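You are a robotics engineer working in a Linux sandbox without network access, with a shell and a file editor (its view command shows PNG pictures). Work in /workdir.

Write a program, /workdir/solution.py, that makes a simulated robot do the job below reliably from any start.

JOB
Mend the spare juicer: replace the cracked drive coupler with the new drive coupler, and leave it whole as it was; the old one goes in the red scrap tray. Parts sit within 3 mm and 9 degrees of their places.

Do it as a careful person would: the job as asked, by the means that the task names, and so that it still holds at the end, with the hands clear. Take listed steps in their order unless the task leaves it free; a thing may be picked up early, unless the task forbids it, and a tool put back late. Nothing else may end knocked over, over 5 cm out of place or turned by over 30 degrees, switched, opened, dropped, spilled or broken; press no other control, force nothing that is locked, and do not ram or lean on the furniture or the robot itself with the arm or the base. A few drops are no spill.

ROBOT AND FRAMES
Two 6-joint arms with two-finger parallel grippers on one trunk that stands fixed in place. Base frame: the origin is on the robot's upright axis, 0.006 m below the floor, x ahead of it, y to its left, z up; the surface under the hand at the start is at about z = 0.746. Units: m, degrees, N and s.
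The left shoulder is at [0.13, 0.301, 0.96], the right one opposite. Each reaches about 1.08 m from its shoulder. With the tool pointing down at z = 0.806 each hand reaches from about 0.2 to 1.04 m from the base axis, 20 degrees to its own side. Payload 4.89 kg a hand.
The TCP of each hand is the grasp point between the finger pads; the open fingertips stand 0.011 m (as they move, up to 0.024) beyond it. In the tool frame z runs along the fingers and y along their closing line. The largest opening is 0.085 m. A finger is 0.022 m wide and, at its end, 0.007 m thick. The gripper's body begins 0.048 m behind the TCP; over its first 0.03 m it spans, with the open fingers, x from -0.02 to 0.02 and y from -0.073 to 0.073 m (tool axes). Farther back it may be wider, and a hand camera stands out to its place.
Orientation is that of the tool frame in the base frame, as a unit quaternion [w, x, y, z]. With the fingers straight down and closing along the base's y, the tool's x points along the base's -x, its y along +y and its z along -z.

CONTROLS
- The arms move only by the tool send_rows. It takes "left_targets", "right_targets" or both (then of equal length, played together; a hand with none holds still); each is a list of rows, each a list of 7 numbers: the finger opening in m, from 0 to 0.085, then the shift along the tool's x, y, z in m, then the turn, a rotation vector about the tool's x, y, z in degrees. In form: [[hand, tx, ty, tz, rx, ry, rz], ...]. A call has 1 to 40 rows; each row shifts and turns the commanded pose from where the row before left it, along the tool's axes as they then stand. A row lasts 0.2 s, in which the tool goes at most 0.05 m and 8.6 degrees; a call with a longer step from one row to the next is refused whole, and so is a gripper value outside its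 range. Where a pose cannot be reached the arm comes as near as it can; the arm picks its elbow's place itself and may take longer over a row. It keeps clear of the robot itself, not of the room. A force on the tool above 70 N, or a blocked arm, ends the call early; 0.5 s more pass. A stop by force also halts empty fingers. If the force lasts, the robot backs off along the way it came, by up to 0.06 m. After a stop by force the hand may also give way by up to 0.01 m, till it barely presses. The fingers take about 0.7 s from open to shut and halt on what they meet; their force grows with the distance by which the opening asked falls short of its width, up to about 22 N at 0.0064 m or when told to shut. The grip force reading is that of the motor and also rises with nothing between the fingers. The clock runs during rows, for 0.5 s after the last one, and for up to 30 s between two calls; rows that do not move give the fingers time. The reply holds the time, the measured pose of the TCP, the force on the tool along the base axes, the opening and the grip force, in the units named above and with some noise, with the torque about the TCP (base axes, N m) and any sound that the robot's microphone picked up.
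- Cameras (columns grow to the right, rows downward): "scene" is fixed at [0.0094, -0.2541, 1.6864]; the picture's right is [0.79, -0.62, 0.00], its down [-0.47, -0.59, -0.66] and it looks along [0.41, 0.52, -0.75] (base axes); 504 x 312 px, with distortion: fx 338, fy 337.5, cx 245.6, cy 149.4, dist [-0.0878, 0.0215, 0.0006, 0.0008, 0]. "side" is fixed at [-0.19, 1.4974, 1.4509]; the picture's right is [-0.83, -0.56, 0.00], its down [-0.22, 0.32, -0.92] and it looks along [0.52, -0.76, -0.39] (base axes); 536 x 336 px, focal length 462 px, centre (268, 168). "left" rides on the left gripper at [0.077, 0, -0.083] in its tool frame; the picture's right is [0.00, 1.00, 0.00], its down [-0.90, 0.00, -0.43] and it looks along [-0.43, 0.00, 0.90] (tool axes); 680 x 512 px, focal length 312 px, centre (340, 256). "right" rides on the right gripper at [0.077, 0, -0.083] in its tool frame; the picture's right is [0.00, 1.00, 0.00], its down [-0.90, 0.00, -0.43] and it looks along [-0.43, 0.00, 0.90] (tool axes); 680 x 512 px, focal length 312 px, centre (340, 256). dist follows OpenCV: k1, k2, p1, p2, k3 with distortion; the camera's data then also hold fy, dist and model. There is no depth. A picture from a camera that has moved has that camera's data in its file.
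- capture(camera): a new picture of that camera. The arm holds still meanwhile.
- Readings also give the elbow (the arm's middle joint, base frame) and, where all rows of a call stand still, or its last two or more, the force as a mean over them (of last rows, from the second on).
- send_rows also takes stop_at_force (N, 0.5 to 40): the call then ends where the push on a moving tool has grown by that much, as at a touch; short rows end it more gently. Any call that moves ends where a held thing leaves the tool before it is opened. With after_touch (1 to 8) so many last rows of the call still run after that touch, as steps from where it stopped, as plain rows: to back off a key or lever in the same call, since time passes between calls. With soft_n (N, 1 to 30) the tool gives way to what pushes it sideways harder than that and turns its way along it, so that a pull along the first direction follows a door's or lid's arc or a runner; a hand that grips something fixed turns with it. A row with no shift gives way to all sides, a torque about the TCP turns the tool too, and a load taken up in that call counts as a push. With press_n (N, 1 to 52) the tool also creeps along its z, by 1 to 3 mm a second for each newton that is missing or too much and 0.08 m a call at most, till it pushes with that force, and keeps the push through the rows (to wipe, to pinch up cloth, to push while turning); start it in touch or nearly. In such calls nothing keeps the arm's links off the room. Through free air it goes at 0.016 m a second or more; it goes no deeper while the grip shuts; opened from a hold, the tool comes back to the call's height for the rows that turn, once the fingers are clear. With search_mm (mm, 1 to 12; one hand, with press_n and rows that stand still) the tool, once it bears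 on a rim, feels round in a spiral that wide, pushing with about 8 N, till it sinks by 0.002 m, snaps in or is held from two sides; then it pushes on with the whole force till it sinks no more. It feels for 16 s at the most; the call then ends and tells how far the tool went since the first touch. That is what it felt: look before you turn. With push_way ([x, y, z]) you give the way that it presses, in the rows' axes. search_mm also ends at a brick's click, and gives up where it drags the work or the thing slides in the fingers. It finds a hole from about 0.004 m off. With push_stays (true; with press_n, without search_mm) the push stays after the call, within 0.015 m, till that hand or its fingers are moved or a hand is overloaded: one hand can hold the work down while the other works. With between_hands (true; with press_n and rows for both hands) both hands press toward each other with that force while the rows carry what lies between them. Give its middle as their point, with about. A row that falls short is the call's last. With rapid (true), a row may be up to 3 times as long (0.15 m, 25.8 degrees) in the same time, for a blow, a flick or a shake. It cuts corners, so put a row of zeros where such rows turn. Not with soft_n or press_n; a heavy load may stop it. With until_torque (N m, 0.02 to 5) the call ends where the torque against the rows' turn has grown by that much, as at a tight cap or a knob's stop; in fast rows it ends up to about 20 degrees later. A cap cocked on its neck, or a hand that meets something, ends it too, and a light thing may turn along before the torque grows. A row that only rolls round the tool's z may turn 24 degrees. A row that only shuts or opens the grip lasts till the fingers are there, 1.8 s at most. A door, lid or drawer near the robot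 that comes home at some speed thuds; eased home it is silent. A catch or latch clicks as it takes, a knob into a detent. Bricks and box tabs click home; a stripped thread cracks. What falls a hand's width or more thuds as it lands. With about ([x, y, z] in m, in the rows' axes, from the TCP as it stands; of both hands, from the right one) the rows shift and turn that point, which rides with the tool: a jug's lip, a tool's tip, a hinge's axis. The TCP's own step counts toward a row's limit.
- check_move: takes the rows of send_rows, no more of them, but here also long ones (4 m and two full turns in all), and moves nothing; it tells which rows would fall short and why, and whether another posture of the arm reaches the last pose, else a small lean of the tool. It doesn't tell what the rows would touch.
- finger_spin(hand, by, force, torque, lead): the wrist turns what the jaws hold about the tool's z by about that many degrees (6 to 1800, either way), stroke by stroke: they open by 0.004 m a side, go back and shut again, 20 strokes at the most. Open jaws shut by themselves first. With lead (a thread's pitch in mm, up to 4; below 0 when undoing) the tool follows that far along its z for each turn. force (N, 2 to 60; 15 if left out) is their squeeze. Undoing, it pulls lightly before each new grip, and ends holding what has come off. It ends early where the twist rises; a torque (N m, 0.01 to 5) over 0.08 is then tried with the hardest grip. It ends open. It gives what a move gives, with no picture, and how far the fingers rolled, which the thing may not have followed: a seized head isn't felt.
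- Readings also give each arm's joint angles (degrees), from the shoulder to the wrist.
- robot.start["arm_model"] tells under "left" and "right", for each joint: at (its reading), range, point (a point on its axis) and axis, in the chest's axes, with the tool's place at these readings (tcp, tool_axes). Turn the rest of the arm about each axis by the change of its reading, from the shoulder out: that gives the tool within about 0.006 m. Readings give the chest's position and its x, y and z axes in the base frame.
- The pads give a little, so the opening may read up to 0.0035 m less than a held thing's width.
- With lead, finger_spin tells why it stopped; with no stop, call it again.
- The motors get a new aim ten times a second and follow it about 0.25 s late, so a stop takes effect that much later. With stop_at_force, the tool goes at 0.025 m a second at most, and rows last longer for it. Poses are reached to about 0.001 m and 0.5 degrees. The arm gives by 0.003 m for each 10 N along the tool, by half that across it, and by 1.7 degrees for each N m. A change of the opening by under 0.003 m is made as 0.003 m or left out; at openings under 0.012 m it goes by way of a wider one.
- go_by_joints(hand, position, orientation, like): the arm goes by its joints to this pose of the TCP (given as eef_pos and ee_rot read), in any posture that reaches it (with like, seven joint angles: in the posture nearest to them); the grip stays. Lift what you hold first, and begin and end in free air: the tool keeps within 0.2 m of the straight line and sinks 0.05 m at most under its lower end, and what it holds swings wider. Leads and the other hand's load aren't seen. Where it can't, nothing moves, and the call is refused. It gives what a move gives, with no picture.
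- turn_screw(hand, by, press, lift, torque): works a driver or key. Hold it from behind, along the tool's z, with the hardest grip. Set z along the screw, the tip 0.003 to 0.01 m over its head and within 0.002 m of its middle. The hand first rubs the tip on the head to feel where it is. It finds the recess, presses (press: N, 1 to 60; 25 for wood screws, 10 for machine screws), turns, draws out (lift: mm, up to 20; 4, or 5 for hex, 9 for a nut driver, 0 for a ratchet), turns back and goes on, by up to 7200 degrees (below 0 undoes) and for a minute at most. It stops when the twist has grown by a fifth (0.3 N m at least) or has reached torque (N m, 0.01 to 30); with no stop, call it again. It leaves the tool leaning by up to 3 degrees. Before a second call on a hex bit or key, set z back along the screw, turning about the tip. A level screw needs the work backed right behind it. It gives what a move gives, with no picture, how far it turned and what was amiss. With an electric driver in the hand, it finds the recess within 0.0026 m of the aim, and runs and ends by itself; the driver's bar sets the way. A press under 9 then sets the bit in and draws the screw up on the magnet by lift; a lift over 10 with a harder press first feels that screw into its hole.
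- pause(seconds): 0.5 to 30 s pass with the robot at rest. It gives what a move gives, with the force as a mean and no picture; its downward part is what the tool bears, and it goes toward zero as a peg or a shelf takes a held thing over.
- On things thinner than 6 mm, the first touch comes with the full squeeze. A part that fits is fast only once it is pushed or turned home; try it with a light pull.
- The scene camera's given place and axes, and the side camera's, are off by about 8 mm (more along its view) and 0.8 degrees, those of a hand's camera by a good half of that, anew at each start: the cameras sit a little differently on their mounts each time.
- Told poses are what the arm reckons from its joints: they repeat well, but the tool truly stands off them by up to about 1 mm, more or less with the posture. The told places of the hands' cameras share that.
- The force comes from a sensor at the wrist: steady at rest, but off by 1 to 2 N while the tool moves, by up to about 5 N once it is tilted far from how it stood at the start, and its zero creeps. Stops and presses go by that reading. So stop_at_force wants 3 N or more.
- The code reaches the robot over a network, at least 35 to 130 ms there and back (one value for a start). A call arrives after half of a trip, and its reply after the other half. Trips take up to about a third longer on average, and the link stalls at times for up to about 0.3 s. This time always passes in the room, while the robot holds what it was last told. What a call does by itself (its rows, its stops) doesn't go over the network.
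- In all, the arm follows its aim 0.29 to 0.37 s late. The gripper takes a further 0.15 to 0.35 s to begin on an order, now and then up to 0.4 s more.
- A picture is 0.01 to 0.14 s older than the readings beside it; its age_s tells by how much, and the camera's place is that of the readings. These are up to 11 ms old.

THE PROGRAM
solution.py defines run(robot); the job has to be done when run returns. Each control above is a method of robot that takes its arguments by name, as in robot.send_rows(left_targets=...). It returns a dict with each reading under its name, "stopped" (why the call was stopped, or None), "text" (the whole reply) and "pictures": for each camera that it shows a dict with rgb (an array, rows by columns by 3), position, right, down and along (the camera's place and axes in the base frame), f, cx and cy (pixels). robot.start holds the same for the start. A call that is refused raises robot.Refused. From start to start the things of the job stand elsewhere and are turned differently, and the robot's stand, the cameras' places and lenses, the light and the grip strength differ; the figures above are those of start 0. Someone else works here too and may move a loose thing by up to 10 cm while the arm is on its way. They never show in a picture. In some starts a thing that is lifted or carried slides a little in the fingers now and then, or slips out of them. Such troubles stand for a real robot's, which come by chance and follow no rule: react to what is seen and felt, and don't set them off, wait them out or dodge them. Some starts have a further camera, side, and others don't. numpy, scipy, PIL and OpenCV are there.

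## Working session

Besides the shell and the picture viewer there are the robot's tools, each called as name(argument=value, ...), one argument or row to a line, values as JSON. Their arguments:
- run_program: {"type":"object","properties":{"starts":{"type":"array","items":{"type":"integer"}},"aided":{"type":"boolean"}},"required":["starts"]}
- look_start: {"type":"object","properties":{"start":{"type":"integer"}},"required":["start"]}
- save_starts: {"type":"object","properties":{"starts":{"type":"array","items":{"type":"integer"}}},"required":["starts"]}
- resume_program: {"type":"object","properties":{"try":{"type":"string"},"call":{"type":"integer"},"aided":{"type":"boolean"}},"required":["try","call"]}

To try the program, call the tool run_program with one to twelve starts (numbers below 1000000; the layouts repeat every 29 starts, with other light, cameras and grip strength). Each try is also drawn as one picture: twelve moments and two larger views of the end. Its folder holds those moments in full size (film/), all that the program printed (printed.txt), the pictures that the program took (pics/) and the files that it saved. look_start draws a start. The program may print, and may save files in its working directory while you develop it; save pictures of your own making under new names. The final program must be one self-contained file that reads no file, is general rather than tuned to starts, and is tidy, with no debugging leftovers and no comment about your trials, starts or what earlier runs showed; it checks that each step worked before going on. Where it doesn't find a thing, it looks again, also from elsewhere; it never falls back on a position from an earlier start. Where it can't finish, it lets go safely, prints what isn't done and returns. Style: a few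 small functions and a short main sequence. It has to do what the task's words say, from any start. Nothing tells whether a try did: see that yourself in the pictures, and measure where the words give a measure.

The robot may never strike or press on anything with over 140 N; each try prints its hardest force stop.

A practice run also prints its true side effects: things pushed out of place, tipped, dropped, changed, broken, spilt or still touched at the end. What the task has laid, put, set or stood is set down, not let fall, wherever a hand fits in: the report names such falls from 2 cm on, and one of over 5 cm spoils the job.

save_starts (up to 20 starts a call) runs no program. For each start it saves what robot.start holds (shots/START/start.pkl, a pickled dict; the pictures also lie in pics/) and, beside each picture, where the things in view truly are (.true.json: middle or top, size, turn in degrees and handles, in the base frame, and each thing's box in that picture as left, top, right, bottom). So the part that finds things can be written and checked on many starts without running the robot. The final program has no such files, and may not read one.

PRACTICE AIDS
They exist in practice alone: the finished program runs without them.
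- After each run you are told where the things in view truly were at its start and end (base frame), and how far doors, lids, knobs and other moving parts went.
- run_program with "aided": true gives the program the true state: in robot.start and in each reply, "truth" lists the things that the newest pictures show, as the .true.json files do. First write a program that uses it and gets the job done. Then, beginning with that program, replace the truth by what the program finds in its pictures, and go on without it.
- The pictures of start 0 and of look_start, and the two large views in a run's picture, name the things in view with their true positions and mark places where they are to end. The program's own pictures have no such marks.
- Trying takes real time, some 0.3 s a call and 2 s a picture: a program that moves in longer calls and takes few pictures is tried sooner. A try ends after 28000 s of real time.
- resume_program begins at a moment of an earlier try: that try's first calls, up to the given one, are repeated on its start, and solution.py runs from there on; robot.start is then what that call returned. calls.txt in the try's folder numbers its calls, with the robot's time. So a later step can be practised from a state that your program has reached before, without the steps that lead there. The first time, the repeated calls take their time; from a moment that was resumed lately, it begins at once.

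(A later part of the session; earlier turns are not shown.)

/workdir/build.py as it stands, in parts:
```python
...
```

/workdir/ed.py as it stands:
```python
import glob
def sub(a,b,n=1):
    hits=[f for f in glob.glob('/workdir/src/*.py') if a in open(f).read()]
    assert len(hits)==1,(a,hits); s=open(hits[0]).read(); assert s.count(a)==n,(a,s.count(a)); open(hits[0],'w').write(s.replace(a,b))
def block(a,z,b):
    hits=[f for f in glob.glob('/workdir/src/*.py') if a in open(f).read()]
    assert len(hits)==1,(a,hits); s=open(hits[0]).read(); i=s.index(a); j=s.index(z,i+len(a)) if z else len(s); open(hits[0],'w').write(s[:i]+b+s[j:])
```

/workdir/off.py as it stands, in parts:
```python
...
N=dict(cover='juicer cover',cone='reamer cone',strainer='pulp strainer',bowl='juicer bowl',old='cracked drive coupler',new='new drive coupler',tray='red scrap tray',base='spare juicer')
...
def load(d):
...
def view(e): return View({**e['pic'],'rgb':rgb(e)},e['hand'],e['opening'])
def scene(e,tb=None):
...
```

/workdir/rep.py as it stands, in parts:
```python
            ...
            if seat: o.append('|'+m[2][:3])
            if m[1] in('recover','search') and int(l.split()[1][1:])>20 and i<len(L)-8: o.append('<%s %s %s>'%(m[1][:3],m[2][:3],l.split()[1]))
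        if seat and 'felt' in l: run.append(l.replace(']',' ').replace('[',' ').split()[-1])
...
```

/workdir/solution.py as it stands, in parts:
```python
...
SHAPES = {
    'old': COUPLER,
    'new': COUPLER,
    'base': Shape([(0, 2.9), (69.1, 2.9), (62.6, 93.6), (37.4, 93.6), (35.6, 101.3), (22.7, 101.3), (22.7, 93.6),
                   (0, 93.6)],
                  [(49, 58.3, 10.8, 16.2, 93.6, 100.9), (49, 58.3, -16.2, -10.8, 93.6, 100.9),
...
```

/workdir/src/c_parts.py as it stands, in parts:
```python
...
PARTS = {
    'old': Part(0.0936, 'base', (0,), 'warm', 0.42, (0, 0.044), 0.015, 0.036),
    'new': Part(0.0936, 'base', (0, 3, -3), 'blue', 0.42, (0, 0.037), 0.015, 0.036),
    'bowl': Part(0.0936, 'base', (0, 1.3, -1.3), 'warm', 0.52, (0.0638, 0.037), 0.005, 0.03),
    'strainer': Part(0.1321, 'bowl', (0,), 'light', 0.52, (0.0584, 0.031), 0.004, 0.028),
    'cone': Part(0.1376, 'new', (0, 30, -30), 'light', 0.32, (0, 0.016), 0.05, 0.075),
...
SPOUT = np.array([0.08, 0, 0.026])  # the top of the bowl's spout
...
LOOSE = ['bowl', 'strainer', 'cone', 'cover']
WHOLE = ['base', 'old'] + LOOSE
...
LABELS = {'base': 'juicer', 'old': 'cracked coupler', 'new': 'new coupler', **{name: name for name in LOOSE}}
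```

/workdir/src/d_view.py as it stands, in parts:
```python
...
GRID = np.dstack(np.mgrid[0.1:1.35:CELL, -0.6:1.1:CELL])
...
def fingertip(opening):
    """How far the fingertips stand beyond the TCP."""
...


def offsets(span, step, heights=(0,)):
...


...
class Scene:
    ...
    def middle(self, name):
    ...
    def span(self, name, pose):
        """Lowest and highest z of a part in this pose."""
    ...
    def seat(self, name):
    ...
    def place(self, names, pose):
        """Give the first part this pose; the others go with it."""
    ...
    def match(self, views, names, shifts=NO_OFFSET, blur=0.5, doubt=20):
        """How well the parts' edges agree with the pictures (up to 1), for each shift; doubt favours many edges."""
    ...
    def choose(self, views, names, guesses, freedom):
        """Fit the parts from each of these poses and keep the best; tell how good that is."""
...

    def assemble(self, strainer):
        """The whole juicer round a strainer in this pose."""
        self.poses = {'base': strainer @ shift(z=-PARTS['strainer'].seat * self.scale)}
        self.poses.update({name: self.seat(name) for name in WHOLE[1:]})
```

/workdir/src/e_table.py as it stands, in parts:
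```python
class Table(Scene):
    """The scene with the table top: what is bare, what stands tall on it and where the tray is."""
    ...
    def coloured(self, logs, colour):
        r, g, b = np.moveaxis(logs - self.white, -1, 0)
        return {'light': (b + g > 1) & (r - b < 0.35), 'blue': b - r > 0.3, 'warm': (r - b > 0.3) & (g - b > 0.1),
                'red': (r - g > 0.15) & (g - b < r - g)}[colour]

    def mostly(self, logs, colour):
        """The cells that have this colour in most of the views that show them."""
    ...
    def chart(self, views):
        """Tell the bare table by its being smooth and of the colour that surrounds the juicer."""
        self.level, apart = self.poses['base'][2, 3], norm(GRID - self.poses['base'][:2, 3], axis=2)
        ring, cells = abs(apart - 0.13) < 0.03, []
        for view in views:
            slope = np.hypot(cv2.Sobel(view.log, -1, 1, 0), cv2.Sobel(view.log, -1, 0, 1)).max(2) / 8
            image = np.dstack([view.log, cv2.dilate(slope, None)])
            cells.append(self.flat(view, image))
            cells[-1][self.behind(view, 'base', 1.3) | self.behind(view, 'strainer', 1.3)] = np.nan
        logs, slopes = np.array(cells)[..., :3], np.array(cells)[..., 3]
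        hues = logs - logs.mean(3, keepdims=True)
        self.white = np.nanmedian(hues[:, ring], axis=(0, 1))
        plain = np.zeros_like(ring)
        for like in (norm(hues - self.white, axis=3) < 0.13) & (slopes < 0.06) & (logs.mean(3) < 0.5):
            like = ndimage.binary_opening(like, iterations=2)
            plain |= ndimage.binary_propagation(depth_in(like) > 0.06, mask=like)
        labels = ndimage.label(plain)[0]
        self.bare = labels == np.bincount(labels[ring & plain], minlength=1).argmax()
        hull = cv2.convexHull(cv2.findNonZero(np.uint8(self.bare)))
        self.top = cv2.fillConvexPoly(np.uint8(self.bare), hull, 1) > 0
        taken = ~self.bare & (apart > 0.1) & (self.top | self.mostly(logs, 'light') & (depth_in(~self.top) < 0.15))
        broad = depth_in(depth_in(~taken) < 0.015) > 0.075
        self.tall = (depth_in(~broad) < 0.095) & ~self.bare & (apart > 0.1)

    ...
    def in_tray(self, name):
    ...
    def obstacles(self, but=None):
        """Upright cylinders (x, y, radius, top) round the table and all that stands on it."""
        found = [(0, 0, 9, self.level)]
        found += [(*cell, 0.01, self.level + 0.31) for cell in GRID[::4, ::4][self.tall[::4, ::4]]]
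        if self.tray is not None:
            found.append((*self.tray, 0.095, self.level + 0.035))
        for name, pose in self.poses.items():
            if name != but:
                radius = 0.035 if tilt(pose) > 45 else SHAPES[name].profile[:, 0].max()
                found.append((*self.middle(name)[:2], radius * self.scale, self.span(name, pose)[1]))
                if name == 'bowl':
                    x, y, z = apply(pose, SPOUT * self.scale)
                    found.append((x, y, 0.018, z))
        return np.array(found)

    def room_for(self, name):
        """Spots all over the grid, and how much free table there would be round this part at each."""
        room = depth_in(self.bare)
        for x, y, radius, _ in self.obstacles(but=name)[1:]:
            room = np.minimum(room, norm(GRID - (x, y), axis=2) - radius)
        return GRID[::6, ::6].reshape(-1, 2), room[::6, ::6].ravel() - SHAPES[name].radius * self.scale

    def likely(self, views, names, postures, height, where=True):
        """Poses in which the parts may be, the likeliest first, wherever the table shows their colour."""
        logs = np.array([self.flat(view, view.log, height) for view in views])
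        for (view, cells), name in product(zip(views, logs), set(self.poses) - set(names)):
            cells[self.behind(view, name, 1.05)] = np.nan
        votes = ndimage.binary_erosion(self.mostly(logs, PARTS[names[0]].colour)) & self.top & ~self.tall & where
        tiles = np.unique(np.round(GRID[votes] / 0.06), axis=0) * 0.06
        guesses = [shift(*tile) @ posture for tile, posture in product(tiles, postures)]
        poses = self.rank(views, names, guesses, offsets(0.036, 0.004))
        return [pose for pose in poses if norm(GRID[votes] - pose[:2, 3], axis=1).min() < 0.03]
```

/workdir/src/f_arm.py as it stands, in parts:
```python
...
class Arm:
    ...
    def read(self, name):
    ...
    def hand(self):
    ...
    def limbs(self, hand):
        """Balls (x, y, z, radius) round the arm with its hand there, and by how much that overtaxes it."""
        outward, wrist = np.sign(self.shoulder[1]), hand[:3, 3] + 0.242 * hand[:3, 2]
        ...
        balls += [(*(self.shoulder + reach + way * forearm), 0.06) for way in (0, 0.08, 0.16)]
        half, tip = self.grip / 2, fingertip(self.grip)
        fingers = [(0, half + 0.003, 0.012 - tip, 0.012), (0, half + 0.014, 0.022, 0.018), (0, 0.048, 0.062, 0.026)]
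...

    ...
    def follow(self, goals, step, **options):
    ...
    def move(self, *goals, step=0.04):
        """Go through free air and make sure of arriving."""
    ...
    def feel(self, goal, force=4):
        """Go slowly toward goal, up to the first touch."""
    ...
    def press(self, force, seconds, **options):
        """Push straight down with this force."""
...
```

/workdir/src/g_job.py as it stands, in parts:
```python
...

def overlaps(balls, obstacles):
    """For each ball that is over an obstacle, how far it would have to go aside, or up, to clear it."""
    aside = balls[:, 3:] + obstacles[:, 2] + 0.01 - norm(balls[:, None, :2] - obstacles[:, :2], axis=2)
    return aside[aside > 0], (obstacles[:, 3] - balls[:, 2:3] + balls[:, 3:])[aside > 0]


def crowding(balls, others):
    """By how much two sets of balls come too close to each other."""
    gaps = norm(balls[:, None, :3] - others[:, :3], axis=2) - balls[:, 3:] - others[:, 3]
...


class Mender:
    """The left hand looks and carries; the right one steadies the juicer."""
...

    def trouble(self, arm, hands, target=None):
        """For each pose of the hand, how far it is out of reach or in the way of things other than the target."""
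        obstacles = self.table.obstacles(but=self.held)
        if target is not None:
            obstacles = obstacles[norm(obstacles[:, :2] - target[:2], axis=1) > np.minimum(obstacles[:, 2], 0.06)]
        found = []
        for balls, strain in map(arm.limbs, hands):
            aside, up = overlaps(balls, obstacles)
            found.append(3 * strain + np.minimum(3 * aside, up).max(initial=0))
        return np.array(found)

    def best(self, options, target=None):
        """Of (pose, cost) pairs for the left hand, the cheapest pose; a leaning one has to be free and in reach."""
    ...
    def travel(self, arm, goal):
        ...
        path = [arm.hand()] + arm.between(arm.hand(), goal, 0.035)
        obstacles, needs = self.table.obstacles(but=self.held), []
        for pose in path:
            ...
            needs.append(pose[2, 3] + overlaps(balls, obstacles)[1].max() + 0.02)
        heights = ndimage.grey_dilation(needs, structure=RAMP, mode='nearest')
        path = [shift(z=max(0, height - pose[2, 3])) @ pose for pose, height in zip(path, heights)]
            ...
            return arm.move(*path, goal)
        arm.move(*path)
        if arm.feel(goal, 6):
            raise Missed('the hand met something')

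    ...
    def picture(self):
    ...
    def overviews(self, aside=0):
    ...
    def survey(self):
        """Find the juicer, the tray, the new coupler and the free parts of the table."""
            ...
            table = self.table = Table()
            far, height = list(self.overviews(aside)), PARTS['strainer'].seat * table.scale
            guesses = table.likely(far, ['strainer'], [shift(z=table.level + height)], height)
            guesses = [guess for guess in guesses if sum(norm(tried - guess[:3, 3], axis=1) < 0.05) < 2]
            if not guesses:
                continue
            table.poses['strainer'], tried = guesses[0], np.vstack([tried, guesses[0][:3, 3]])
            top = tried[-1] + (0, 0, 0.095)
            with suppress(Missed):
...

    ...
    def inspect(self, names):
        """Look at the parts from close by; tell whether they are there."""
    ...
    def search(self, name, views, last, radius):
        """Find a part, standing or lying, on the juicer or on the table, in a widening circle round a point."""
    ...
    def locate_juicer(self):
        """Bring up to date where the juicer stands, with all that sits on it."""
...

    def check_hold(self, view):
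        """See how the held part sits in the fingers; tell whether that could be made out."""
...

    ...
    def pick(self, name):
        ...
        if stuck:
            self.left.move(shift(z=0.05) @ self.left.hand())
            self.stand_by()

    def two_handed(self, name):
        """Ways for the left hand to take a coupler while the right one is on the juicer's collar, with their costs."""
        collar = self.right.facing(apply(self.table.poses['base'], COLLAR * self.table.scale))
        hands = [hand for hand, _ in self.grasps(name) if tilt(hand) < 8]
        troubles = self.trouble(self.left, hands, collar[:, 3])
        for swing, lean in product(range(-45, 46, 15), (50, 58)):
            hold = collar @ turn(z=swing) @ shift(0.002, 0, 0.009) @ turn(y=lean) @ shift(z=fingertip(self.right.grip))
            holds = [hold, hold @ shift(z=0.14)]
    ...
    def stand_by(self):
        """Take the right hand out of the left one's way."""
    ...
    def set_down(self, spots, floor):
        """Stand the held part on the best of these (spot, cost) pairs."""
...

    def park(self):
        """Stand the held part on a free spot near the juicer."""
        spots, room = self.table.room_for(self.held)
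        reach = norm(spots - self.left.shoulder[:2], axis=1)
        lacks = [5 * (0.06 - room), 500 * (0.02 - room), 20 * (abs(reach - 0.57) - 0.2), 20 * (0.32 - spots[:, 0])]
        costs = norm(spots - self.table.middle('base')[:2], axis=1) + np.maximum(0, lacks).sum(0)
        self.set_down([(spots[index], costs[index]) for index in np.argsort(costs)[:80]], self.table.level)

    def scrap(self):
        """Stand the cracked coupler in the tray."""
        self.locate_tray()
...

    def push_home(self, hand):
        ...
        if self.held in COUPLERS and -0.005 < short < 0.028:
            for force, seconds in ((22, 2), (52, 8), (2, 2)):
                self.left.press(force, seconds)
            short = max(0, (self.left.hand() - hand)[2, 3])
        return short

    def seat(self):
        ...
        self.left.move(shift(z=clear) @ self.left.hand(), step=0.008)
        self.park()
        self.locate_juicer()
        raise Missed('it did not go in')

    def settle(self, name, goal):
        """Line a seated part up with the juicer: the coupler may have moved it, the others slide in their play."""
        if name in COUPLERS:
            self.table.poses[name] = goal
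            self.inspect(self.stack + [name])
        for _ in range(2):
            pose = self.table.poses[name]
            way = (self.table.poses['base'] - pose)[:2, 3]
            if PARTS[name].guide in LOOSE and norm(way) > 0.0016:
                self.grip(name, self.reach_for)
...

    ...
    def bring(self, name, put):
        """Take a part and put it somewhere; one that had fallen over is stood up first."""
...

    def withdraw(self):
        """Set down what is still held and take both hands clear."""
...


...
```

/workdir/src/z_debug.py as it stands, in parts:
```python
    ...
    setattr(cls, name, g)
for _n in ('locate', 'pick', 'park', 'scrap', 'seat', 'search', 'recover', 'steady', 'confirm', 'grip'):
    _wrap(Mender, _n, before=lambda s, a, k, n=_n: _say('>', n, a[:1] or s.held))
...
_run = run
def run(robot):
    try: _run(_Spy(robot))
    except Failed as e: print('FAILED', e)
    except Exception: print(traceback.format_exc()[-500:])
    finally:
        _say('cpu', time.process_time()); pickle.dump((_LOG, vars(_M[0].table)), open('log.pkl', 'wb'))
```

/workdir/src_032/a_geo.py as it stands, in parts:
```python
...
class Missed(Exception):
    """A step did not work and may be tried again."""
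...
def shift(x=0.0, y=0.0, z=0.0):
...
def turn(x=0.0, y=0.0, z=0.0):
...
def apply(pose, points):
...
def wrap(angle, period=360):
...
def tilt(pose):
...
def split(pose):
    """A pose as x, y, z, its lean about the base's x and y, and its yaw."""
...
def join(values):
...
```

```bash
cd /workdir && cat > e23.py <<'E'
from ed import *
sub('''        return {'light': (b + g > 1) & (r - b < 0.35), 'blue': b - r > 0.3, 'warm': (r - b > 0.3) & (g - b > 0.1),
                'red': (r - g > 0.15) & (g - b < r - g)}[colour]
''','''        return {'white': (b + g > 1) & (r - b < 0.35), 'light': (b + g > 0.55) & (r - b < 0.35), 'blue': b - r > 0.3,
                'warm': (r - b > 0.3) & (g - b > 0.1), 'red': (r - g > 0.15) & (g - b < r - g)}[colour]
''')
sub("self.mostly(logs, 'light')","self.mostly(logs, 'white')")
E
python3 e23.py; cat > t48.py <<'E'
from off import *
import sys,os
from multiprocessing import Pool
def f(d):
    run=os.path.basename(d)
    try: log,tb=load(run)
    except Exception: return
    T=Table(); far=[view(e) for e in log[:4]]; h=PARTS['strainer'].seat*T.scale; t0=time.time()
    c=np.array(log[3]['truth'][N['strainer']]['centre'][:2])
    G=T.likely(far,['strainer'],[shift(z=T.level+h)],h); sc=[]
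    for g in G[:12]:
        T.poses={'strainer':g}; a=T.match(far,['strainer'],blur=2)[0]; T.assemble(g)
        b=sum(T.match([v],WHOLE,offsets(0.015,0.003,(-0.01,0,0.01)),blur=2,doubt=100).max() for v in far)
        b2=T.match(far,WHOLE,offsets(0.015,0.003,(-0.02,-0.01,0,0.01,0.02)),blur=2,doubt=300).max()
        sc.append((a,b,b2,norm(g[:2,3]-c)<0.03))
    sc=np.array(sc+[(0,0,0,0),(0,0,0,1)]); t=sc[:,3]>0
    return run,sc[t,:3].max(0),sc[~t,:3].max(0),round(time.time()-t0)
rows=[r for r in Pool(2).map(f,sorted(sum([glob.glob(f'runs/{r}_*') for r in ('023','029','030','033')],[]))) if r]
for i in range(3):
    for r in sorted(rows,key=lambda r:r[1][i]/(r[2][i]+1e-6))[:4]: print(i,*r)
E
python3 t48.py; cat t32.py; grep -l "DROP cone dir" runs/*/out.txt
```

```text
0 029_start25 [0.36 1.05 0.35] [0.36 0.52 0.16] 10
0 023_start1020 [0.35 1.42 0.31] [0.28 0.43 0.11] 9
0 023_start1043 [0.37 1.42 0.36] [0.29 0.61 0.14] 10
0 029_start28 [0.34 1.39 0.36] [0.26 0.59 0.12] 10
1 023_start1052 [0.5  0.82 0.37] [0.27 0.63 0.17] 11
1 030_start2007 [0.45 1.1  0.31] [0.31 0.81 0.17] 12
1 030_start2008 [0.33 1.4  0.36] [0.19 0.78 0.16] 10
1 033_start3004 [0.34 0.84 0.3 ] [0.18 0.43 0.11] 9
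2 033_start3006 [0.36 1.01 0.31] [0.24 0.45 0.17] 10
2 030_start2007 [0.45 1.1  0.31] [0.31 0.81 0.17] 12
2 033_start3011 [0.38 1.06 0.33] [0.27 0.48 0.15] 13
2 029_start25 [0.36 1.05 0.35] [0.36 0.52 0.16] 10
from off import *
import sys,time
name=sys.argv[1]
for a in sys.argv[2:]:
    run,*idx=a.split(':'); log,tb=load(run)
    for ij in idx:
        es=[log[int(i)] for i in ij.split(',')]; e=es[-1]; t=e['truth'][N[name]]
        T=scene(e,tb); vs=[view(x) for x in es]
        m=Mender.__new__(Mender); m.table=T; out=[]
        m.inspect=lambda names: True
        t0=time.time()
        try: m.search(name,vs,e['hand'][:3,3],0.14)
        except Failed: out.append('FAILED')
        print(run,ij,'score %.2f'%T.match(vs,[name])[0],np.round(1e3*(T.middle(name)-t['centre'])),'tilt %d/%d'%(tilt(T.poses[name]),t['tilt']),'dir %d'%heading(T.poses[name][:,2]),out,'%.0fs'%(time.time()-t0))
runs/026_start19/out.txt
runs/026_start22/out.txt
runs/026_start25/out.txt
runs/026_start26/out.txt
runs/027_start19/out.txt
runs/027_start22/out.txt
runs/027_start27/out.txt
runs/027_start28/out.txt
runs/028_start19/out.txt
runs/028_start25/out.txt
runs/028_start28/out.txt
```

```bash
cd /workdir && cat > t49.py <<'E'
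from off import *
import re,os
from multiprocessing import Pool
cases=[]
for f in sorted(glob.glob('runs/02[678]_*/out.txt')+glob.glob('runs/030_start2007/out.txt')):
    L=open(f).read().split('\n')
    for i,l in enumerate(L):
        if "> search ('cone'" in l:
            n=next((x for x in L[i:] if 'fit p' in x),None)
            if n and int(n.split('/')[-1])>45: cases.append((f.split('/')[1],int(re.search(r'fit p(\d+)',n)[1])))
def f(c):
    run,j=c; log,tb=load(run); out=[]
    for col in ('white','light'):
        PARTS['cone']=PARTS['cone']._replace(colour=col)
        es=log[j-1:j+1]; e=es[-1]; t=e['truth'][N['cone']]; T=scene(e,tb); vs=[view(x) for x in es]
        m=Mender.__new__(Mender); m.table=T; m.inspect=lambda names: True; t0=time.time()
        with suppress(Failed): m.search('cone',vs,scene(es[0],tb).middle('cone'),0.14)
        out.append('%s %.2f e%d t%d/%d %.0fs'%(col,T.match(vs,['cone'])[0],1e3*norm(T.middle('cone')-t['centre']),tilt(T.poses['cone']),t['tilt'],time.time()-t0))
    return (run,j,*out)
for r in Pool(2).map(f,cases[::-1][:14]): print(*r)
E
python3 t49.py
```

```text
030_start2007 46 white 0.51 e15 t130/103 3s light 0.51 e16 t130/103 9s
028_start28 63 white 0.59 e1 t122/120 5s light 0.59 e1 t122/120 11s
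028_start28 60 white 0.61 e1 t122/120 4s light 0.61 e1 t122/120 11s
028_start28 57 white 0.62 e1 t122/120 4s light 0.62 e1 t122/120 11s
028_start28 54 white 0.63 e1 t122/120 4s light 0.63 e1 t122/120 11s
028_start28 50 white 0.64 e1 t122/120 5s light 0.64 e1 t122/120 13s
028_start28 30 white 0.63 e0 t123/121 2s light 0.63 e0 t123/121 10s
028_start25 42 white 0.52 e1 t122/121 7s light 0.52 e1 t122/121 17s
028_start25 39 white 0.52 e2 t122/121 6s light 0.52 e2 t122/121 17s
028_start25 36 white 0.53 e1 t122/121 6s light 0.53 e1 t122/121 18s
028_start25 33 white 0.51 e0 t122/121 5s light 0.51 e0 t122/121 15s
028_start25 29 white 0.55 e1 t122/121 7s light 0.56 e1 t122/121 14s
028_start19 42 white 0.51 e1 t123/121 3s light 0.51 e1 t123/121 10s
028_start19 39 white 0.49 e1 t123/121 3s light 0.49 e1 t123/121 10s
```

```bash
cd /workdir && cat > t50.py <<'E'
from off import *
import os
from multiprocessing import Pool
def test(e,tb,k):
    T=scene(e,tb); v=view(e); s=T.choose([v],[k],[T.poses[k]],[0.005,0.005,0.004,8,8,5]); return s,tilt(T.poses[k]),1e3*(T.poses[k]-T.seat(k))[2,3]
def f(d):
    run=os.path.basename(d); log,tb=load(run); out=[]
    for i,e in enumerate(log[:100]):
        if i>8 and not e['held'] and e['stack'][-1] in LOOSE and 'base' in e['poses'] and 'new' in e['poses'] and norm((e['hand']-e['poses']['base'])[:2,3])<0.03:
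            st=e['stack']; nxt=LOOSE[len(st)-2:][:1]
            if nxt and norm((e['poses'][nxt[0]]-e['poses']['base'])[:2,3])<0.03: st=st+nxt
            k='strainer' if 'strainer' in st else 'bowl'
            out.append((run[9:],i,k,st[-1],e['truth'][N[k]]['tilt'],*test(e,tb,k)))
    return out
R=sum(Pool(2).map(f,sorted(glob.glob('runs/03[03]_*'))),[])
for top in LOOSE:
    a=np.array([r[5:] for r in R if r[3]==top and r[4]==0]); print(top,len(a),'score min %.2f tilt max %.1f z %.1f..%.1f'%(a[:,0].min(),a[:,1].max(),a[:,2].min(),a[:,2].max()))
for r in R:
    if r[4]: print(*r[:5],np.array(r[5:]))
E
python3 t50.py
```

```text
bowl 24 score min 0.73 tilt max 0.5 z -0.8..0.5
strainer 52 score min 0.74 tilt max 0.5 z -0.4..0.7
cone 47 score min 0.71 tilt max 0.4 z -0.2..0.8
cover 29 score min 0.38 tilt max 3.6 z -0.3..0.6
3008 60 strainer strainer 5 [0.36 4.25 0.14]
3008 68 strainer strainer 5 [0.76 4.45 3.43]
3008 82 strainer strainer 5 [0.75 4.5  3.74]
3008 93 strainer strainer 5 [0.76 4.49 3.54]
```

```bash
cd /workdir && cat > e24.py <<'E'
from ed import *
# survey
sub('''            far, height = list(self.overviews(aside)), PARTS['strainer'].seat * table.scale
            guesses = table.likely(far, ['strainer'], [shift(z=table.level + height)], height)
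            guesses = [guess for guess in guesses if sum(norm(tried - guess[:3, 3], axis=1) < 0.05) < 2]
''','''            far = list(self.overviews(aside))
            guesses = [guess for guess in table.spot_juicer(far) if sum(norm(tried - guess[:3, 3], axis=1) < 0.05) < 2]
''')
sub('''            table.poses['strainer'], tried = guesses[0], np.vstack([tried, guesses[0][:3, 3]])
''','''            table.poses, tried = {'strainer': guesses[0]}, np.vstack([tried, guesses[0][:3, 3]])
''')
sub('''        return [pose for pose in poses if norm(GRID[votes] - pose[:2, 3], axis=1).min() < 0.03]
''','''        return [pose for pose in poses if norm(GRID[votes] - pose[:2, 3], axis=1).min() < 0.03]

    def spot_juicer(self, views):
        """Poses in which the strainer may be, first those with the likeliest juicer round it."""
        def likeness(strainer):
            self.assemble(strainer)
            return self.match(views, WHOLE, offsets(0.015, 0.003, np.linspace(-0.02, 0.02, 5)), blur=2, doubt=300).max()

        height = PARTS['strainer'].seat * self.scale
        guesses = self.likely(views, ['strainer'], [shift(z=self.level + height)], height)
        return sorted(guesses[:12], key=likeness, reverse=True)
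''')
# load and fingers
sub("half, tip = self.grip / 2, fingertip(self.grip)","half, tip = (self.grip or self.read('opening')) / 2, fingertip(self.grip)")
sub('''    def trouble(self, arm, hands''','''    def bulk(self, arm, hand):
        """Balls round the arm and its load with the hand there, and by how much that overtaxes it."""
        balls, strain = arm.limbs(hand)
        if self.held and arm is self.left:
            load, radius = hand @ self.in_hand, SHAPES[self.held].radius * self.table.scale
            balls = np.vstack([balls, [*load[:2, 3], self.table.span(self.held, load)[0] + radius, radius]])
        return balls, strain

    def trouble(self, arm, hands''')
sub('''        for balls, strain in map(arm.limbs, hands):
''','''        for hand in hands:
            balls, strain = self.bulk(arm, hand)
''')
block("        obstacles, needs = self.table.obstacles(but=self.held), []","        heights = ndimage",'''        obstacles = self.table.obstacles(but=self.held)
        needs = [pose[2, 3] + overlaps(self.bulk(arm, pose)[0], obstacles)[1].max() + 0.02 for pose in path]
''')
sub('''        arm.move(*path)
        if arm.feel(goal, 6):
''','''        if arm.follow(path, 0.04) or arm.feel(goal, 6):
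''')
sub('''            self.left.move(shift(z=0.05) @ self.left.hand())
            self.stand_by()
''','''            self.left.move(shift(z=0.05) @ self.left.hand())
            self.stand_by()
        elif self.trouble(self.left, [self.left.hand()])[0] > 0.01:
            self.sidestep()

    def sidestep(self):
        """Take the hand and its load aside to where the way up is free, such as out from under the spout."""
        steps = [(turn(z=angle)[:2, 0] * way, way) for way, angle in product(np.arange(7) / 100, range(0, 360, 30))]
        self.left.move(self.best((shift(*step) @ self.left.hand(), 20 * way) for step, way in steps), step=0.008)
''')
# press
sub('''            for force, seconds in ((22, 2), (52, 8), (2, 2)):
                self.left.press(force, seconds)
            short = max(0, (self.left.hand() - hand)[2, 3])
        return short
''','''            for force, seconds in ((22, 3), (38, 3), (52, 8), (2, 2)):
                self.left.press(force, seconds)
            short = (self.left.hand() - hand)[2, 3]
            self.left.feel(shift(z=short) @ hand, 10)  # the push may have cocked it
            return max(0, short)
        return short
''')
sub("if PARTS[name].guide in LOOSE and norm(way) > 0.0016:","if name in LOOSE and norm(way) > 0.0016:")
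# refit
sub('''        self.park()
        self.locate_juicer()
        raise Missed('it did not go in')
''','''        self.park()
        self.refit(self.askew())
        raise Missed('it did not go in')

    def refit(self, names):
        """Take these parts off the juicer, see where it stands now and fit them afresh."""
        self.stack = [name for name in self.stack if name not in names]
        for name in reversed(names):
            self.bring(name, self.park)
        self.locate_juicer()
        for name in names:
            self.bring(name, self.seat)
''')
sub('''    def check_hold(self, view):''','''    def askew(self):
        """The loose parts on the juicer, if they no longer sit level."""
        top = 'strainer' if 'strainer' in self.stack else 'bowl'
        pose = self.table.poses[top]
        if top in self.stack and self.inspect([top]) and tilt(self.table.poses[top]) > 2:
            return [name for name in self.stack if name in LOOSE]
        self.table.poses[top] = pose
        return []

    def check_hold(self, view):''')
sub('''    def withdraw(self):''','''    def undone(self):
        steps = [f'fitting the {LABELS[name]}' for name in ['new'] + LOOSE if name not in self.stack]
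        return steps if self.table.in_tray('old') else ['scrapping the cracked coupler'] + steps

    def withdraw(self):''')
block("def run(robot):\n    mender",None,'''def run(robot):
    mender = Mender(robot)
    try:
        mender.survey()
        for name in reversed(LOOSE):
            mender.bring(name, mender.park)
        mender.bring('old', mender.scrap)
        for name in ['new'] + LOOSE:
            mender.bring(name, mender.seat)
        print('The juicer is mended.')
    except Exception as trouble:
        print(f'Stopped: {trouble}. Not done:', ', '.join(mender.undone()))
    mender.withdraw()
''')
E
python3 e24.py; cat > x_crowd.py <<'E'

def _run(robot):
    m = Mender(robot); m.survey(); rng = np.random.default_rng(int(m.left.reply['time'] * 100))
    for name in reversed(LOOSE): m.bring(name, m.park)
    m.bring('old', m.scrap); m.bring('new', m.seat)
    name = ['cone', 'cone', 'strainer', 'cover'][rng.integers(4)]
    spot = apply(m.table.poses['base'] @ turn(z=rng.uniform(-15, 15)), np.array([0.11 if name == 'cone' else 0.152, 0, 0]))[:2]
    knock = rng.random() < 0.5
    if all(norm(spot - m.table.middle(o)[:2]) > 0.03 + SHAPES[o].radius + SHAPES[name].radius for o in LOOSE if o != name):
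        m.bring(name, lambda: m.set_down([(spot, 0)], m.table.level)); print('crowded', name, 'knock', knock)
    if knock: Mender.sidestep = lambda s: None
    try:
        for name in LOOSE: m.bring(name, m.seat)
        print('done')
    finally: m.withdraw()
E
sed -i "s/'steady', 'confirm', 'grip')/'steady', 'confirm', 'grip', 'sidestep', 'refit')/" src/z_debug.py; sed -i "s/if m\[1\] in('recover','search')/if m[1] in('recover','search','sidestep')/" rep.py; python3 build.py x_crowd.py
```

```text
1250 lines
```

run_program(
  starts=[3008,3004,3011,3000,3010,3002,3006,3009],
  aided=true,
)

```text
start 3008: the program ran to its end; ended at 551 s after 214 calls; force stops 0; side effects: none; picture: runs/034_start3008/film.png
truly, at the start (base frame, m): spare juicer middle [0.615, 0.228, 0.796], turned -80.0 degrees; new drive coupler middle [0.453, 0.16, 0.77], turned 73.0 degrees; juicer bowl middle [0.6, 0.225, 0.863], turned -80.0 degrees; pulp strainer middle [0.615, 0.228, 0.892], turned -80.0 degrees; reamer cone middle [0.615, 0.228, 0.909], turned -80.0 degrees; juicer cover middle [0.615, 0.228, 0.932], turned -80.0 degrees; scrap tray top [0.379, -0.234, 0.741], turned -99.0 degrees; red scrap tray middle [0.379, -0.234, 0.752], turned -99.0 degrees
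truly, at the end (base frame, m): spare juicer middle [0.615, 0.228, 0.796], turned -80.0 degrees; new drive coupler middle [0.615, 0.228, 0.87], turned 100.0 degrees; juicer bowl middle [0.6, 0.227, 0.863], turned -79.0 degrees; pulp strainer middle [0.616, 0.228, 0.892], turned -77.0 degrees; reamer cone middle [0.617, 0.228, 0.911], turned -79.0 degrees; juicer cover middle [0.616, 0.228, 0.932], turned -79.0 degrees; cracked drive coupler middle [0.378, -0.238, 0.774], turned -79.0 degrees; scrap tray top [0.379, -0.235, 0.741], turned -99.0 degrees; spare juicer leaflet middle [0.909, 0.398, 0.873], turned -91.0 degrees
crowded cover knock True
done

start 3004: the program ran to its end; ended at 491 s after 191 calls; force stops 0; side effects: none; picture: runs/034_start3004/film.png
truly, at the start (base frame, m): spare juicer middle [0.824, 0.077, 0.797], turned -154.0 degrees; new drive coupler middle [0.92, 0.319, 0.772], turned -42.0 degrees; juicer bowl middle [0.817, 0.09, 0.86], turned -154.0 degrees; pulp strainer middle [0.824, 0.077, 0.887], turned -154.0 degrees; reamer cone middle [0.824, 0.077, 0.903], turned -154.0 degrees; juicer cover middle [0.824, 0.077, 0.924], turned -154.0 degrees; scrap tray top [0.489, -0.06, 0.744], turned -134.0 degrees; juice glass middle [0.711, -0.421, 0.794], turned -134.0 degrees; juice glass middle [0.799, -0.444, 0.794], turned -134.0 degrees; juice glass middle [0.737, -0.509, 0.794], turned -134.0 degrees; red scrap tray middle [0.489, -0.06, 0.755], turned -134.0 degrees
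truly, at the end (base frame, m): spare juicer middle [0.823, 0.078, 0.797], turned -154.0 degrees; new drive coupler middle [0.824, 0.078, 0.864], turned -64.0 degrees; juicer bowl middle [0.817, 0.091, 0.86], turned -154.0 degrees; pulp strainer middle [0.823, 0.077, 0.887], turned -155.0 degrees; reamer cone middle [0.824, 0.079, 0.903], turned -154.0 degrees; juicer cover middle [0.824, 0.077, 0.924], turned -154.0 degrees; cracked drive coupler middle [0.488, -0.061, 0.776], turned -154.0 degrees; scrap tray top [0.489, -0.06, 0.744], turned -134.0 degrees
done

start 3011: the program ran to its end; ended at 732 s after 223 calls; force stops 0; side effects: sj strainer on the floor; picture: runs/034_start3011/film.png
truly, at the start (base frame, m): spare juicer middle [0.517, 0.112, 0.795], turned -87.0 degrees; new drive coupler middle [0.44, 0.398, 0.768], turned 12.0 degrees; juicer bowl middle [0.501, 0.111, 0.863], turned -87.0 degrees; pulp strainer middle [0.517, 0.112, 0.893], turned -87.0 degrees; reamer cone middle [0.517, 0.112, 0.91], turned -87.0 degrees; juicer cover middle [0.517, 0.112, 0.933], turned -87.0 degrees; scrap tray top [0.378, -0.221, 0.738], turned -97.0 degrees; spare juicer leaflet middle [0.782, 0.391, 0.866], turned -90.0 degrees; red scrap tray middle [0.378, -0.221, 0.748], turned -97.0 degrees
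truly, at the end (base frame, m): spare juicer middle [0.517, 0.112, 0.795], turned -87.0 degrees; new drive coupler middle [0.518, 0.112, 0.869], turned 4.0 degrees; juicer bowl middle [0.505, 0.107, 0.868], turned -71.0 degrees; pulp strainer middle [0.35, 0.611, 0.012], turned 179.0 degrees; reamer cone middle [0.58, 0.271, 0.763], turned -87.0 degrees; juicer cover middle [0.58, -0.121, 0.772], turned -87.0 degrees; cracked drive coupler middle [0.378, -0.224, 0.772], turned -86.0 degrees; scrap tray top [0.378, -0.221, 0.738], turned -97.0 degrees
crowded strainer knock True
strainer: stopped in row 12 (left hand): the held thing left the tool; the commanded pose is now the measured one; trying again
FAILED the strainer was not found

start 3000: the program ran to its end; ended at 762 s after 280 calls; force stops 0; side effects: none; picture: runs/034_start3000/film.png
truly, at the start (base frame, m): spare juicer middle [0.503, 0.285, 0.803], turned -114.0 degrees; new drive coupler middle [0.564, 0.524, 0.775], turned -4.0 degrees; juicer bowl middle [0.489, 0.291, 0.872], turned -114.0 degrees; pulp strainer middle [0.503, 0.285, 0.903], turned -114.0 degrees; reamer cone middle [0.503, 0.285, 0.92], turned -114.0 degrees; juicer cover middle [0.503, 0.285, 0.943], turned -114.0 degrees; scrap tray top [0.378, -0.097, 0.744], turned -95.0 degrees; red scrap tray middle [0.378, -0.097, 0.755], turned -95.0 degrees
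truly, at the end (base frame, m): spare juicer middle [0.503, 0.285, 0.803], turned -114.0 degrees; new drive coupler middle [0.503, 0.285, 0.877], turned -23.0 degrees; juicer bowl middle [0.489, 0.292, 0.872], turned -114.0 degrees; pulp strainer middle [0.504, 0.286, 0.903], turned -113.0 degrees; reamer cone middle [0.404, 0.335, 0.77], turned -111.0 degrees; juicer cover middle [0.701, 0.179, 0.779], turned -114.0 degrees; cracked drive coupler middle [0.377, -0.101, 0.779], turned -114.0 degrees; scrap tray top [0.378, -0.097, 0.744], turned -95.0 degrees
crowded cone knock True
cone: the fingers met something; trying again
cone: the fingers met something; trying again
cone: the fingers met something; trying again
cone: the fingers met something; trying again
cone: the fingers met something; trying again
cone: the fingers met something; trying again
cone: the fingers met something; trying again
FAILED the cone could not be put in its place

start 3010: the program ran to its end; ended at 493 s after 191 calls; force stops 0; side effects: none; picture: runs/034_start3010/film.png
truly, at the start (base frame, m): spare juicer middle [0.58, 0.219, 0.804], turned -49.0 degrees; new drive coupler middle [0.503, 0.394, 0.777], turned 41.0 degrees; juicer bowl middle [0.568, 0.209, 0.872], turned -49.0 degrees; pulp strainer middle [0.58, 0.219, 0.903], turned -49.0 degrees; reamer cone middle [0.58, 0.219, 0.92], turned -49.0 degrees; juicer cover middle [0.58, 0.219, 0.943], turned -49.0 degrees; scrap tray top [0.374, -0.124, 0.746], turned -96.0 degrees; red scrap tray middle [0.374, -0.124, 0.757], turned -96.0 degrees; juice glass middle [0.77, -0.274, 0.79], turned -96.0 degrees
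truly, at the end (base frame, m): spare juicer middle [0.58, 0.219, 0.804], turned -49.0 degrees; new drive coupler middle [0.58, 0.219, 0.878], turned 41.0 degrees; juicer bowl middle [0.568, 0.209, 0.872], turned -49.0 degrees; pulp strainer middle [0.58, 0.219, 0.903], turned -47.0 degrees; reamer cone middle [0.58, 0.219, 0.92], turned -48.0 degrees; juicer cover middle [0.58, 0.219, 0.943], turned -49.0 degrees; cracked drive coupler middle [0.376, -0.125, 0.781], turned -49.0 degrees; scrap tray top [0.374, -0.124, 0.747], turned -96.0 degrees
done

start 3002: the program ran to its end; ended at 723 s after 263 calls; force stops 0; side effects: none; picture: runs/034_start3002/film.png
truly, at the start (base frame, m): spare juicer middle [0.538, 0.188, 0.794], turned -10.0 degrees; new drive coupler middle [0.383, 0.254, 0.768], turned 78.0 degrees; juicer bowl middle [0.536, 0.173, 0.86], turned -10.0 degrees; pulp strainer middle [0.538, 0.188, 0.889], turned -10.0 degrees; reamer cone middle [0.538, 0.188, 0.906], turned -10.0 degrees; juicer cover middle [0.538, 0.188, 0.928], turned -10.0 degrees; scrap tray top [0.486, -0.202, 0.739], turned -82.0 degrees; red scrap tray middle [0.486, -0.202, 0.749], turned -82.0 degrees; spare juicer leaflet middle [0.831, 0.43, 0.875], turned -89.0 degrees
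truly, at the end (base frame, m): spare juicer middle [0.538, 0.188, 0.794], turned -10.0 degrees; new drive coupler middle [0.537, 0.188, 0.866], turned 80.0 degrees; juicer bowl middle [0.535, 0.174, 0.86], turned -8.0 degrees; pulp strainer middle [0.539, 0.189, 0.889], turned 11.0 degrees; reamer cone middle [0.537, 0.079, 0.763], turned -14.0 degrees; juicer cover middle [0.641, 0.0, 0.772], turned -10.0 degrees; cracked drive coupler middle [0.485, -0.203, 0.772], turned -9.0 degrees; scrap tray top [0.486, -0.202, 0.739], turned -82.0 degrees
crowded cone knock True
cone: the fingers met something; trying again
cone: the fingers met something; trying again
cone: the fingers met something; trying again
cone: the fingers met something; trying again
cone: the fingers met something; trying again
cone: the hand met something; trying again
cone: the fingers met something; trying again
FAILED the cone could not be put in its place

start 3006: the simulator could not run this start; take another

start 3009: the program ran to its end; ended at 689 s after 273 calls; force stops 0; side effects: none; picture: runs/034_start3009/film.png
truly, at the start (base frame, m): spare juicer middle [0.709, 0.129, 0.794], turned -124.0 degrees; new drive coupler middle [0.654, 0.304, 0.767], turned -29.0 degrees; juicer bowl middle [0.696, 0.138, 0.862], turned -124.0 degrees; pulp strainer middle [0.709, 0.129, 0.892], turned -124.0 degrees; reamer cone middle [0.709, 0.129, 0.909], turned -124.0 degrees; juicer cover middle [0.709, 0.129, 0.932], turned -124.0 degrees; scrap tray top [0.453, -0.138, 0.737], turned -103.0 degrees; juice glass middle [0.83, -0.331, 0.785], turned -103.0 degrees; red scrap tray middle [0.453, -0.138, 0.748], turned -103.0 degrees
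truly, at the end (base frame, m): spare juicer middle [0.709, 0.129, 0.794], turned -124.0 degrees; new drive coupler middle [0.709, 0.129, 0.867], turned -36.0 degrees; juicer bowl middle [0.715, 0.142, 0.862], turned 156.0 degrees; pulp strainer middle [0.709, 0.128, 0.892], turned 156.0 degrees; reamer cone middle [0.709, 0.129, 0.909], turned -124.0 degrees; juicer cover middle [0.709, 0.129, 0.932], turned -126.0 degrees; cracked drive coupler middle [0.453, -0.14, 0.771], turned -124.0 degrees; scrap tray top [0.453, -0.138, 0.737], turned -103.0 degrees
crowded cone knock True
cone: it did not go in; trying again
done
```

```bash
cd /workdir && cat > e25.py <<'E'
from ed import *
block("def overlaps(balls, obstacles):","def crowding(",'''def overlaps(balls, obstacles):
    """For each ball that is over or under an obstacle, how far it would have to go aside, up or down to clear it."""
    z, radius = balls[:, 2:3], balls[:, 3:]
    aside = radius + obstacles[:, 2] + 0.01 - norm(balls[:, None, :2] - obstacles[:, :2], axis=2)
    return np.array([aside, obstacles[:, 4] - z + radius, z + radius + 0.01 - obstacles[:, 3]])[:, aside > 0]


''')
sub('''            aside, up = overlaps(balls, obstacles)
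            found.append(3 * strain + np.minimum(3 * aside, up).max(initial=0))
''','''            aside, up, down = overlaps(balls, obstacles)
            ways_out = [3 * aside, up] if target is None else [3 * aside, up, 3 * down]
            found.append(3 * strain + np.min(ways_out, axis=0).max(initial=0))
''')
sub('''        """For each pose of the hand, how far it is out of reach or in the way of things other than the target."""
''','''        """For each pose of the hand, how far it is out of reach or in the way of things other than the target.

        Only to get at a target may it go under something.
        """
''')
block('''        """Upright cylinders (x, y, radius, top)''','''    def room_for(''','''        """Upright cylinders (x, y, radius, bottom, top) round the table and all that stands on it."""
        found = [(0, 0, 9, 0, self.level)]
        found += [(*cell, 0.01, 0, self.level + 0.31) for cell in GRID[::4, ::4][self.tall[::4, ::4]]]
        if self.tray is not None:
            found.append((*self.tray, 0.095, 0, self.level + 0.035))
        for name, pose in self.poses.items():
            if name != but:
                radius = 0.035 if tilt(pose) > 45 else SHAPES[name].profile[:, 0].max()
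                found.append((*self.middle(name)[:2], radius * self.scale, 0, self.span(name, pose)[1]))
                if name == 'bowl':
                    x, y, z = apply(pose, SPOUT * self.scale)
                    found.append((x, y, 0.018, pose[2, 3], z))
        return np.array(found)

''')
block('''    def park(self):''','''    def scrap(self):''','''    def park(self):
        """Stand the held part on a free spot near the juicer, with room to work at both."""
        spots, room = self.table.room_for(self.held)
        reach, apart = (norm(spots - point[:2], axis=1) for point in (self.left.shoulder, self.table.middle('base')))
        lacks = [0.5 * (0.12 - room), 5 * (0.06 - room), 500 * (0.02 - room), abs(apart - 0.26),
                 20 * (abs(reach - 0.57) - 0.2), 20 * (0.32 - spots[:, 0])]
        costs = np.maximum(0, lacks).sum(0)
        self.set_down([(spots[index], costs[index]) for index in np.argsort(costs)[:80]], self.table.level)

''')
block("    def askew(self):","    def check_hold(","")
sub("        self.refit(self.askew())\n","        self.check_juicer()\n")
block("    def refit(self, names):","    def settle(",'''    def check_juicer(self):
        """See where the juicer stands now; loose parts that have been knocked askew on it are fitted afresh."""
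        self.locate_juicer()
        fitted = [name for name in self.stack if name in LOOSE]
        if fitted and self.table.askew(self.picture(), fitted):
            self.stack = [name for name in self.stack if name not in LOOSE]
            for name in reversed(fitted):
                self.bring(name, self.park)
            self.locate_juicer()
            for name in fitted:
                self.bring(name, self.seat)

''')
sub('''    def assemble(self, strainer):''','''    def askew(self, view, names):
        """Tell whether these loose parts lean on the juicer or the spout has left its place."""
        poses = dict(self.poses)
        seen = self.choose([view], names, [poses['bowl']], [0.005, 0.005, 0.004, 8, 8, 5]) > 0.4
        off = split(inv(self.seat('bowl')) @ self.poses['bowl'])
        if seen and (norm(off[3:5]) > 2.5 or abs(off[5]) > 7):
            return True
        self.poses = poses
        return False

    def assemble(self, strainer):''')
sub('''        print('The juicer is mended.')''','''        mender.check_juicer()
        print('The juicer is mended.')''')
E
python3 e25.py; sed -i "s/'sidestep', 'refit')/'sidestep', 'check_juicer')/" src/z_debug.py; cat > t50.py <<'E'
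from off import *
import os
from multiprocessing import Pool
def test(e,tb,names):
    T=scene(e,tb); v=view(e); s=T.choose([v],names,[T.poses['bowl']],[0.005,0.005,0.004,8,8,5]); off=split(inv(T.seat('bowl'))@T.poses['bowl']); return s,norm(off[3:5]),off[5]
def f(d):
    run=os.path.basename(d); out=[]
    try: log,tb=load(run)
    except Exception: return []
    for i,e in enumerate(log[:100]):
        if i>20 and not e['held'] and 'new' in e['stack'] and norm((e['hand']-e['poses']['base'])[:2,3])<0.03:
            st=e['stack'][2:]; nxt=LOOSE[len(st):][:1]
            if nxt and norm((e['poses'][nxt[0]]-e['poses']['base'])[:2,3])<0.03: st=st+nxt
            t=e['truth']
            if st: out.append((run,i,st[-1],t[N['bowl']]['tilt'],wrap(t[N['bowl']]['yaw']-t[N['base']]['yaw']),*test(e,tb,st)))
    return out
R=sum(Pool(2).map(f,sorted(glob.glob('runs/03[034]_*'))),[])
for top in LOOSE:
    a=np.array([r[5:] for r in R if r[2]==top and r[3]==0 and abs(r[4])<4]); print(top,len(a),'score min %.2f tilt max %.1f yaw %.1f..%.1f'%(a[:,0].min(),a[:,1].max(),a[:,2].min(),a[:,2].max()))
for r in R:
    if r[3] or abs(r[4])>=4 or abs(r[7])>4: print(*r[:5],np.array(r[5:]))
E
python3 t50.py;  for d in runs/034_*; do grep -B5 "felt press" $d/out.txt | sed -E 's/ +/ /g; s/\[ /[/g; s/ \]/]/g' | awk '/ l /{printf "%s %s z%s F%s | ", $5,$6,$7, $14} /felt press/{print $5}'; grep -A9 "felt press" $d/out.txt | grep -o "rec.*" | head -1; done
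```

```text
bowl 31 score min 0.67 tilt max 0.5 yaw -13.6..9.9
strainer 35 score min 0.69 tilt max 0.5 yaw -13.7..13.7
cone 26 score min 0.62 tilt max 0.8 yaw -10.2..13.4
cover 30 score min 0.43 tilt max 1.1 yaw -12.6..2.1
030_start2008 43 strainer 0 1.0 [  0.71   0.2  -10.12]
030_start2008 47 cone 0 1.0 [ 0.67  0.2  13.42]
030_start2008 51 cover 0 1.0 [  0.57   0.08 -10.38]
030_start2011 44 strainer 0 1.0 [ 0.7   0.22 11.28]
033_start3006 45 strainer 0 0.0 [ 0.69  0.17 13.67]
033_start3006 49 cone 0 0.0 [  0.65   0.3  -10.23]
033_start3006 53 cover 0 0.0 [  0.56   0.15 -10.32]
033_start3008 60 strainer 5 4.0 [ 0.39  4.33 15.22]
033_start3008 68 strainer 5 4.0 [ 0.65  4.46 15.43]
033_start3008 82 strainer 5 4.0 [ 0.63  4.53 15.36]
033_start3008 93 strainer 5 4.0 [0.68 4.43 1.91]
034_start3008 43 bowl 0 0.0 [0.67 0.49 9.86]
034_start3009 45 bowl 0 -1.0 [  0.71   0.21 -13.6 ]
034_start3009 49 strainer 0 -1.0 [  0.72   0.19 -13.67]
034_start3009 61 strainer 0 -80.0 [  0.8    0.07 -79.95]
034_start3009 62 strainer 0 -80.0 [  0.8    0.1  -79.88]
034_start3009 68 cone 0 -80.0 [  0.72   0.04 -79.93]
034_start3009 72 cover 0 -80.0 [  0.54   0.4  -79.9 ]
034_start3009 73 cover 0 -80.0 [  0.53   0.45 -80.53]
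034_start3010 51 cover 0 0.0 [  0.53   0.88 -12.57]
034_start3011 45 bowl 0 0.0 [0.7  0.12 9.45]
034_start3011 48 strainer 5 16.0 [ 0.73  4.38 14.99]
034_start3011 49 strainer 5 16.0 [ 0.71  3.77 14.91]
034_start3011 50 strainer 5 16.0 [ 0.4   2.47 15.85]
034_start3011 51 strainer 5 16.0 [ 0.35  1.71 16.7 ]
034_start3011 52 strainer 5 16.0 [ 0.6   1.25 16.59]
034_start3011 53 strainer 5 16.0 [ 0.37  3.56 15.49]
034_start3011 54 strainer 5 16.0 [ 0.39  2.66 15.45]
034_start3011 56 strainer 5 16.0 [ 0.42  3.14 15.4 ]
034_start3011 57 strainer 5 16.0 [ 0.43  2.   15.39]
034_start3011 59 strainer 5 16.0 [ 0.34  0.28 16.01]
034_start3011 60 strainer 5 16.0 [ 0.33  1.54 16.65]
034_start3011 62 strainer 5 16.0 [ 0.33  1.45 16.55]
034_start3011 63 strainer 5 16.0 [ 0.36  1.25 15.24]
034_start3011 65 strainer 5 16.0 [ 0.42  3.66 16.12]
034_start3011 66 strainer 5 16.0 [ 0.39  7.82 16.54]
[503.5 285. z896.1 F38.5] | [504.3 284.8 z890. F53.4] | [504.3 284.8 z890. F0.5] | [503.8 285. z890. F1.4] | [-7.5]
rec True ERR new [ 0.  -0.3  1. ] yaw -1.1 tilt 0.0/0
[538.3 187.9 z878.8 F38.] | [538.4 187.8 z877.4 F52.6] | [538.4 187.8 z877.5 F0.] | [538.8 187.9 z877.8 F3.3] | [-4.6]
rec True ERR new [-1.5  0.5  0.1] yaw -0.2 tilt 0.0/1
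[823.5 76.7 z881. F37.9] | [823.7 76.5 z880.9 F52.1] | [823.2 77.2 z881. F2.5] | [822.8 77.9 z881. F3.3] | [-1.5]
rec True ERR new [-1.1 -0.6 -1. ] yaw -1.1 tilt 0.0/1
[615.9 227.1 z886.9 F30.4] | [616.1 227.4 z885.4 F49.2] | [616.2 227.4 z885.4 F0.1] | [616.4 227.5 z885.5 F2.3] | [-1.1]
rec True ERR new [0.  0.5 1.2] yaw -0.1 tilt 0.0/1
[708.4 129.5 z885.5 F37.1] | [708.7 129.5 z884.5 F50.9] | [708.6 129.7 z884.6 F0.3] | [707.9 129.4 z884.5 F-0.9] | [-2.3]
rec True ERR new [-1.1  0.4  1.3] yaw 0.7 tilt 0.0/0
[579.5 219.6 z891.3 F38.5] | [579.5 219.4 z890.4 F51.8] | [579.6 219.4 z890.5 F2.1] | [578.7 219.5 z890.6 F2.6] | [-5.1]
rec True ERR new [-0.3  0.8  0.2] yaw -0.1 tilt 0.0/1
[516.9 110.9 z901.2 F38.2] | [517.8 111.2 z881.8 F52.6] | [517.8 111.3 z881.8 F0.5] | [517.7 111.2 z881.9 F-0.5] | [-6.2]
rec True ERR new [ 0.1 -0.5  1.5] yaw 0.2 tilt 0.0/1
```

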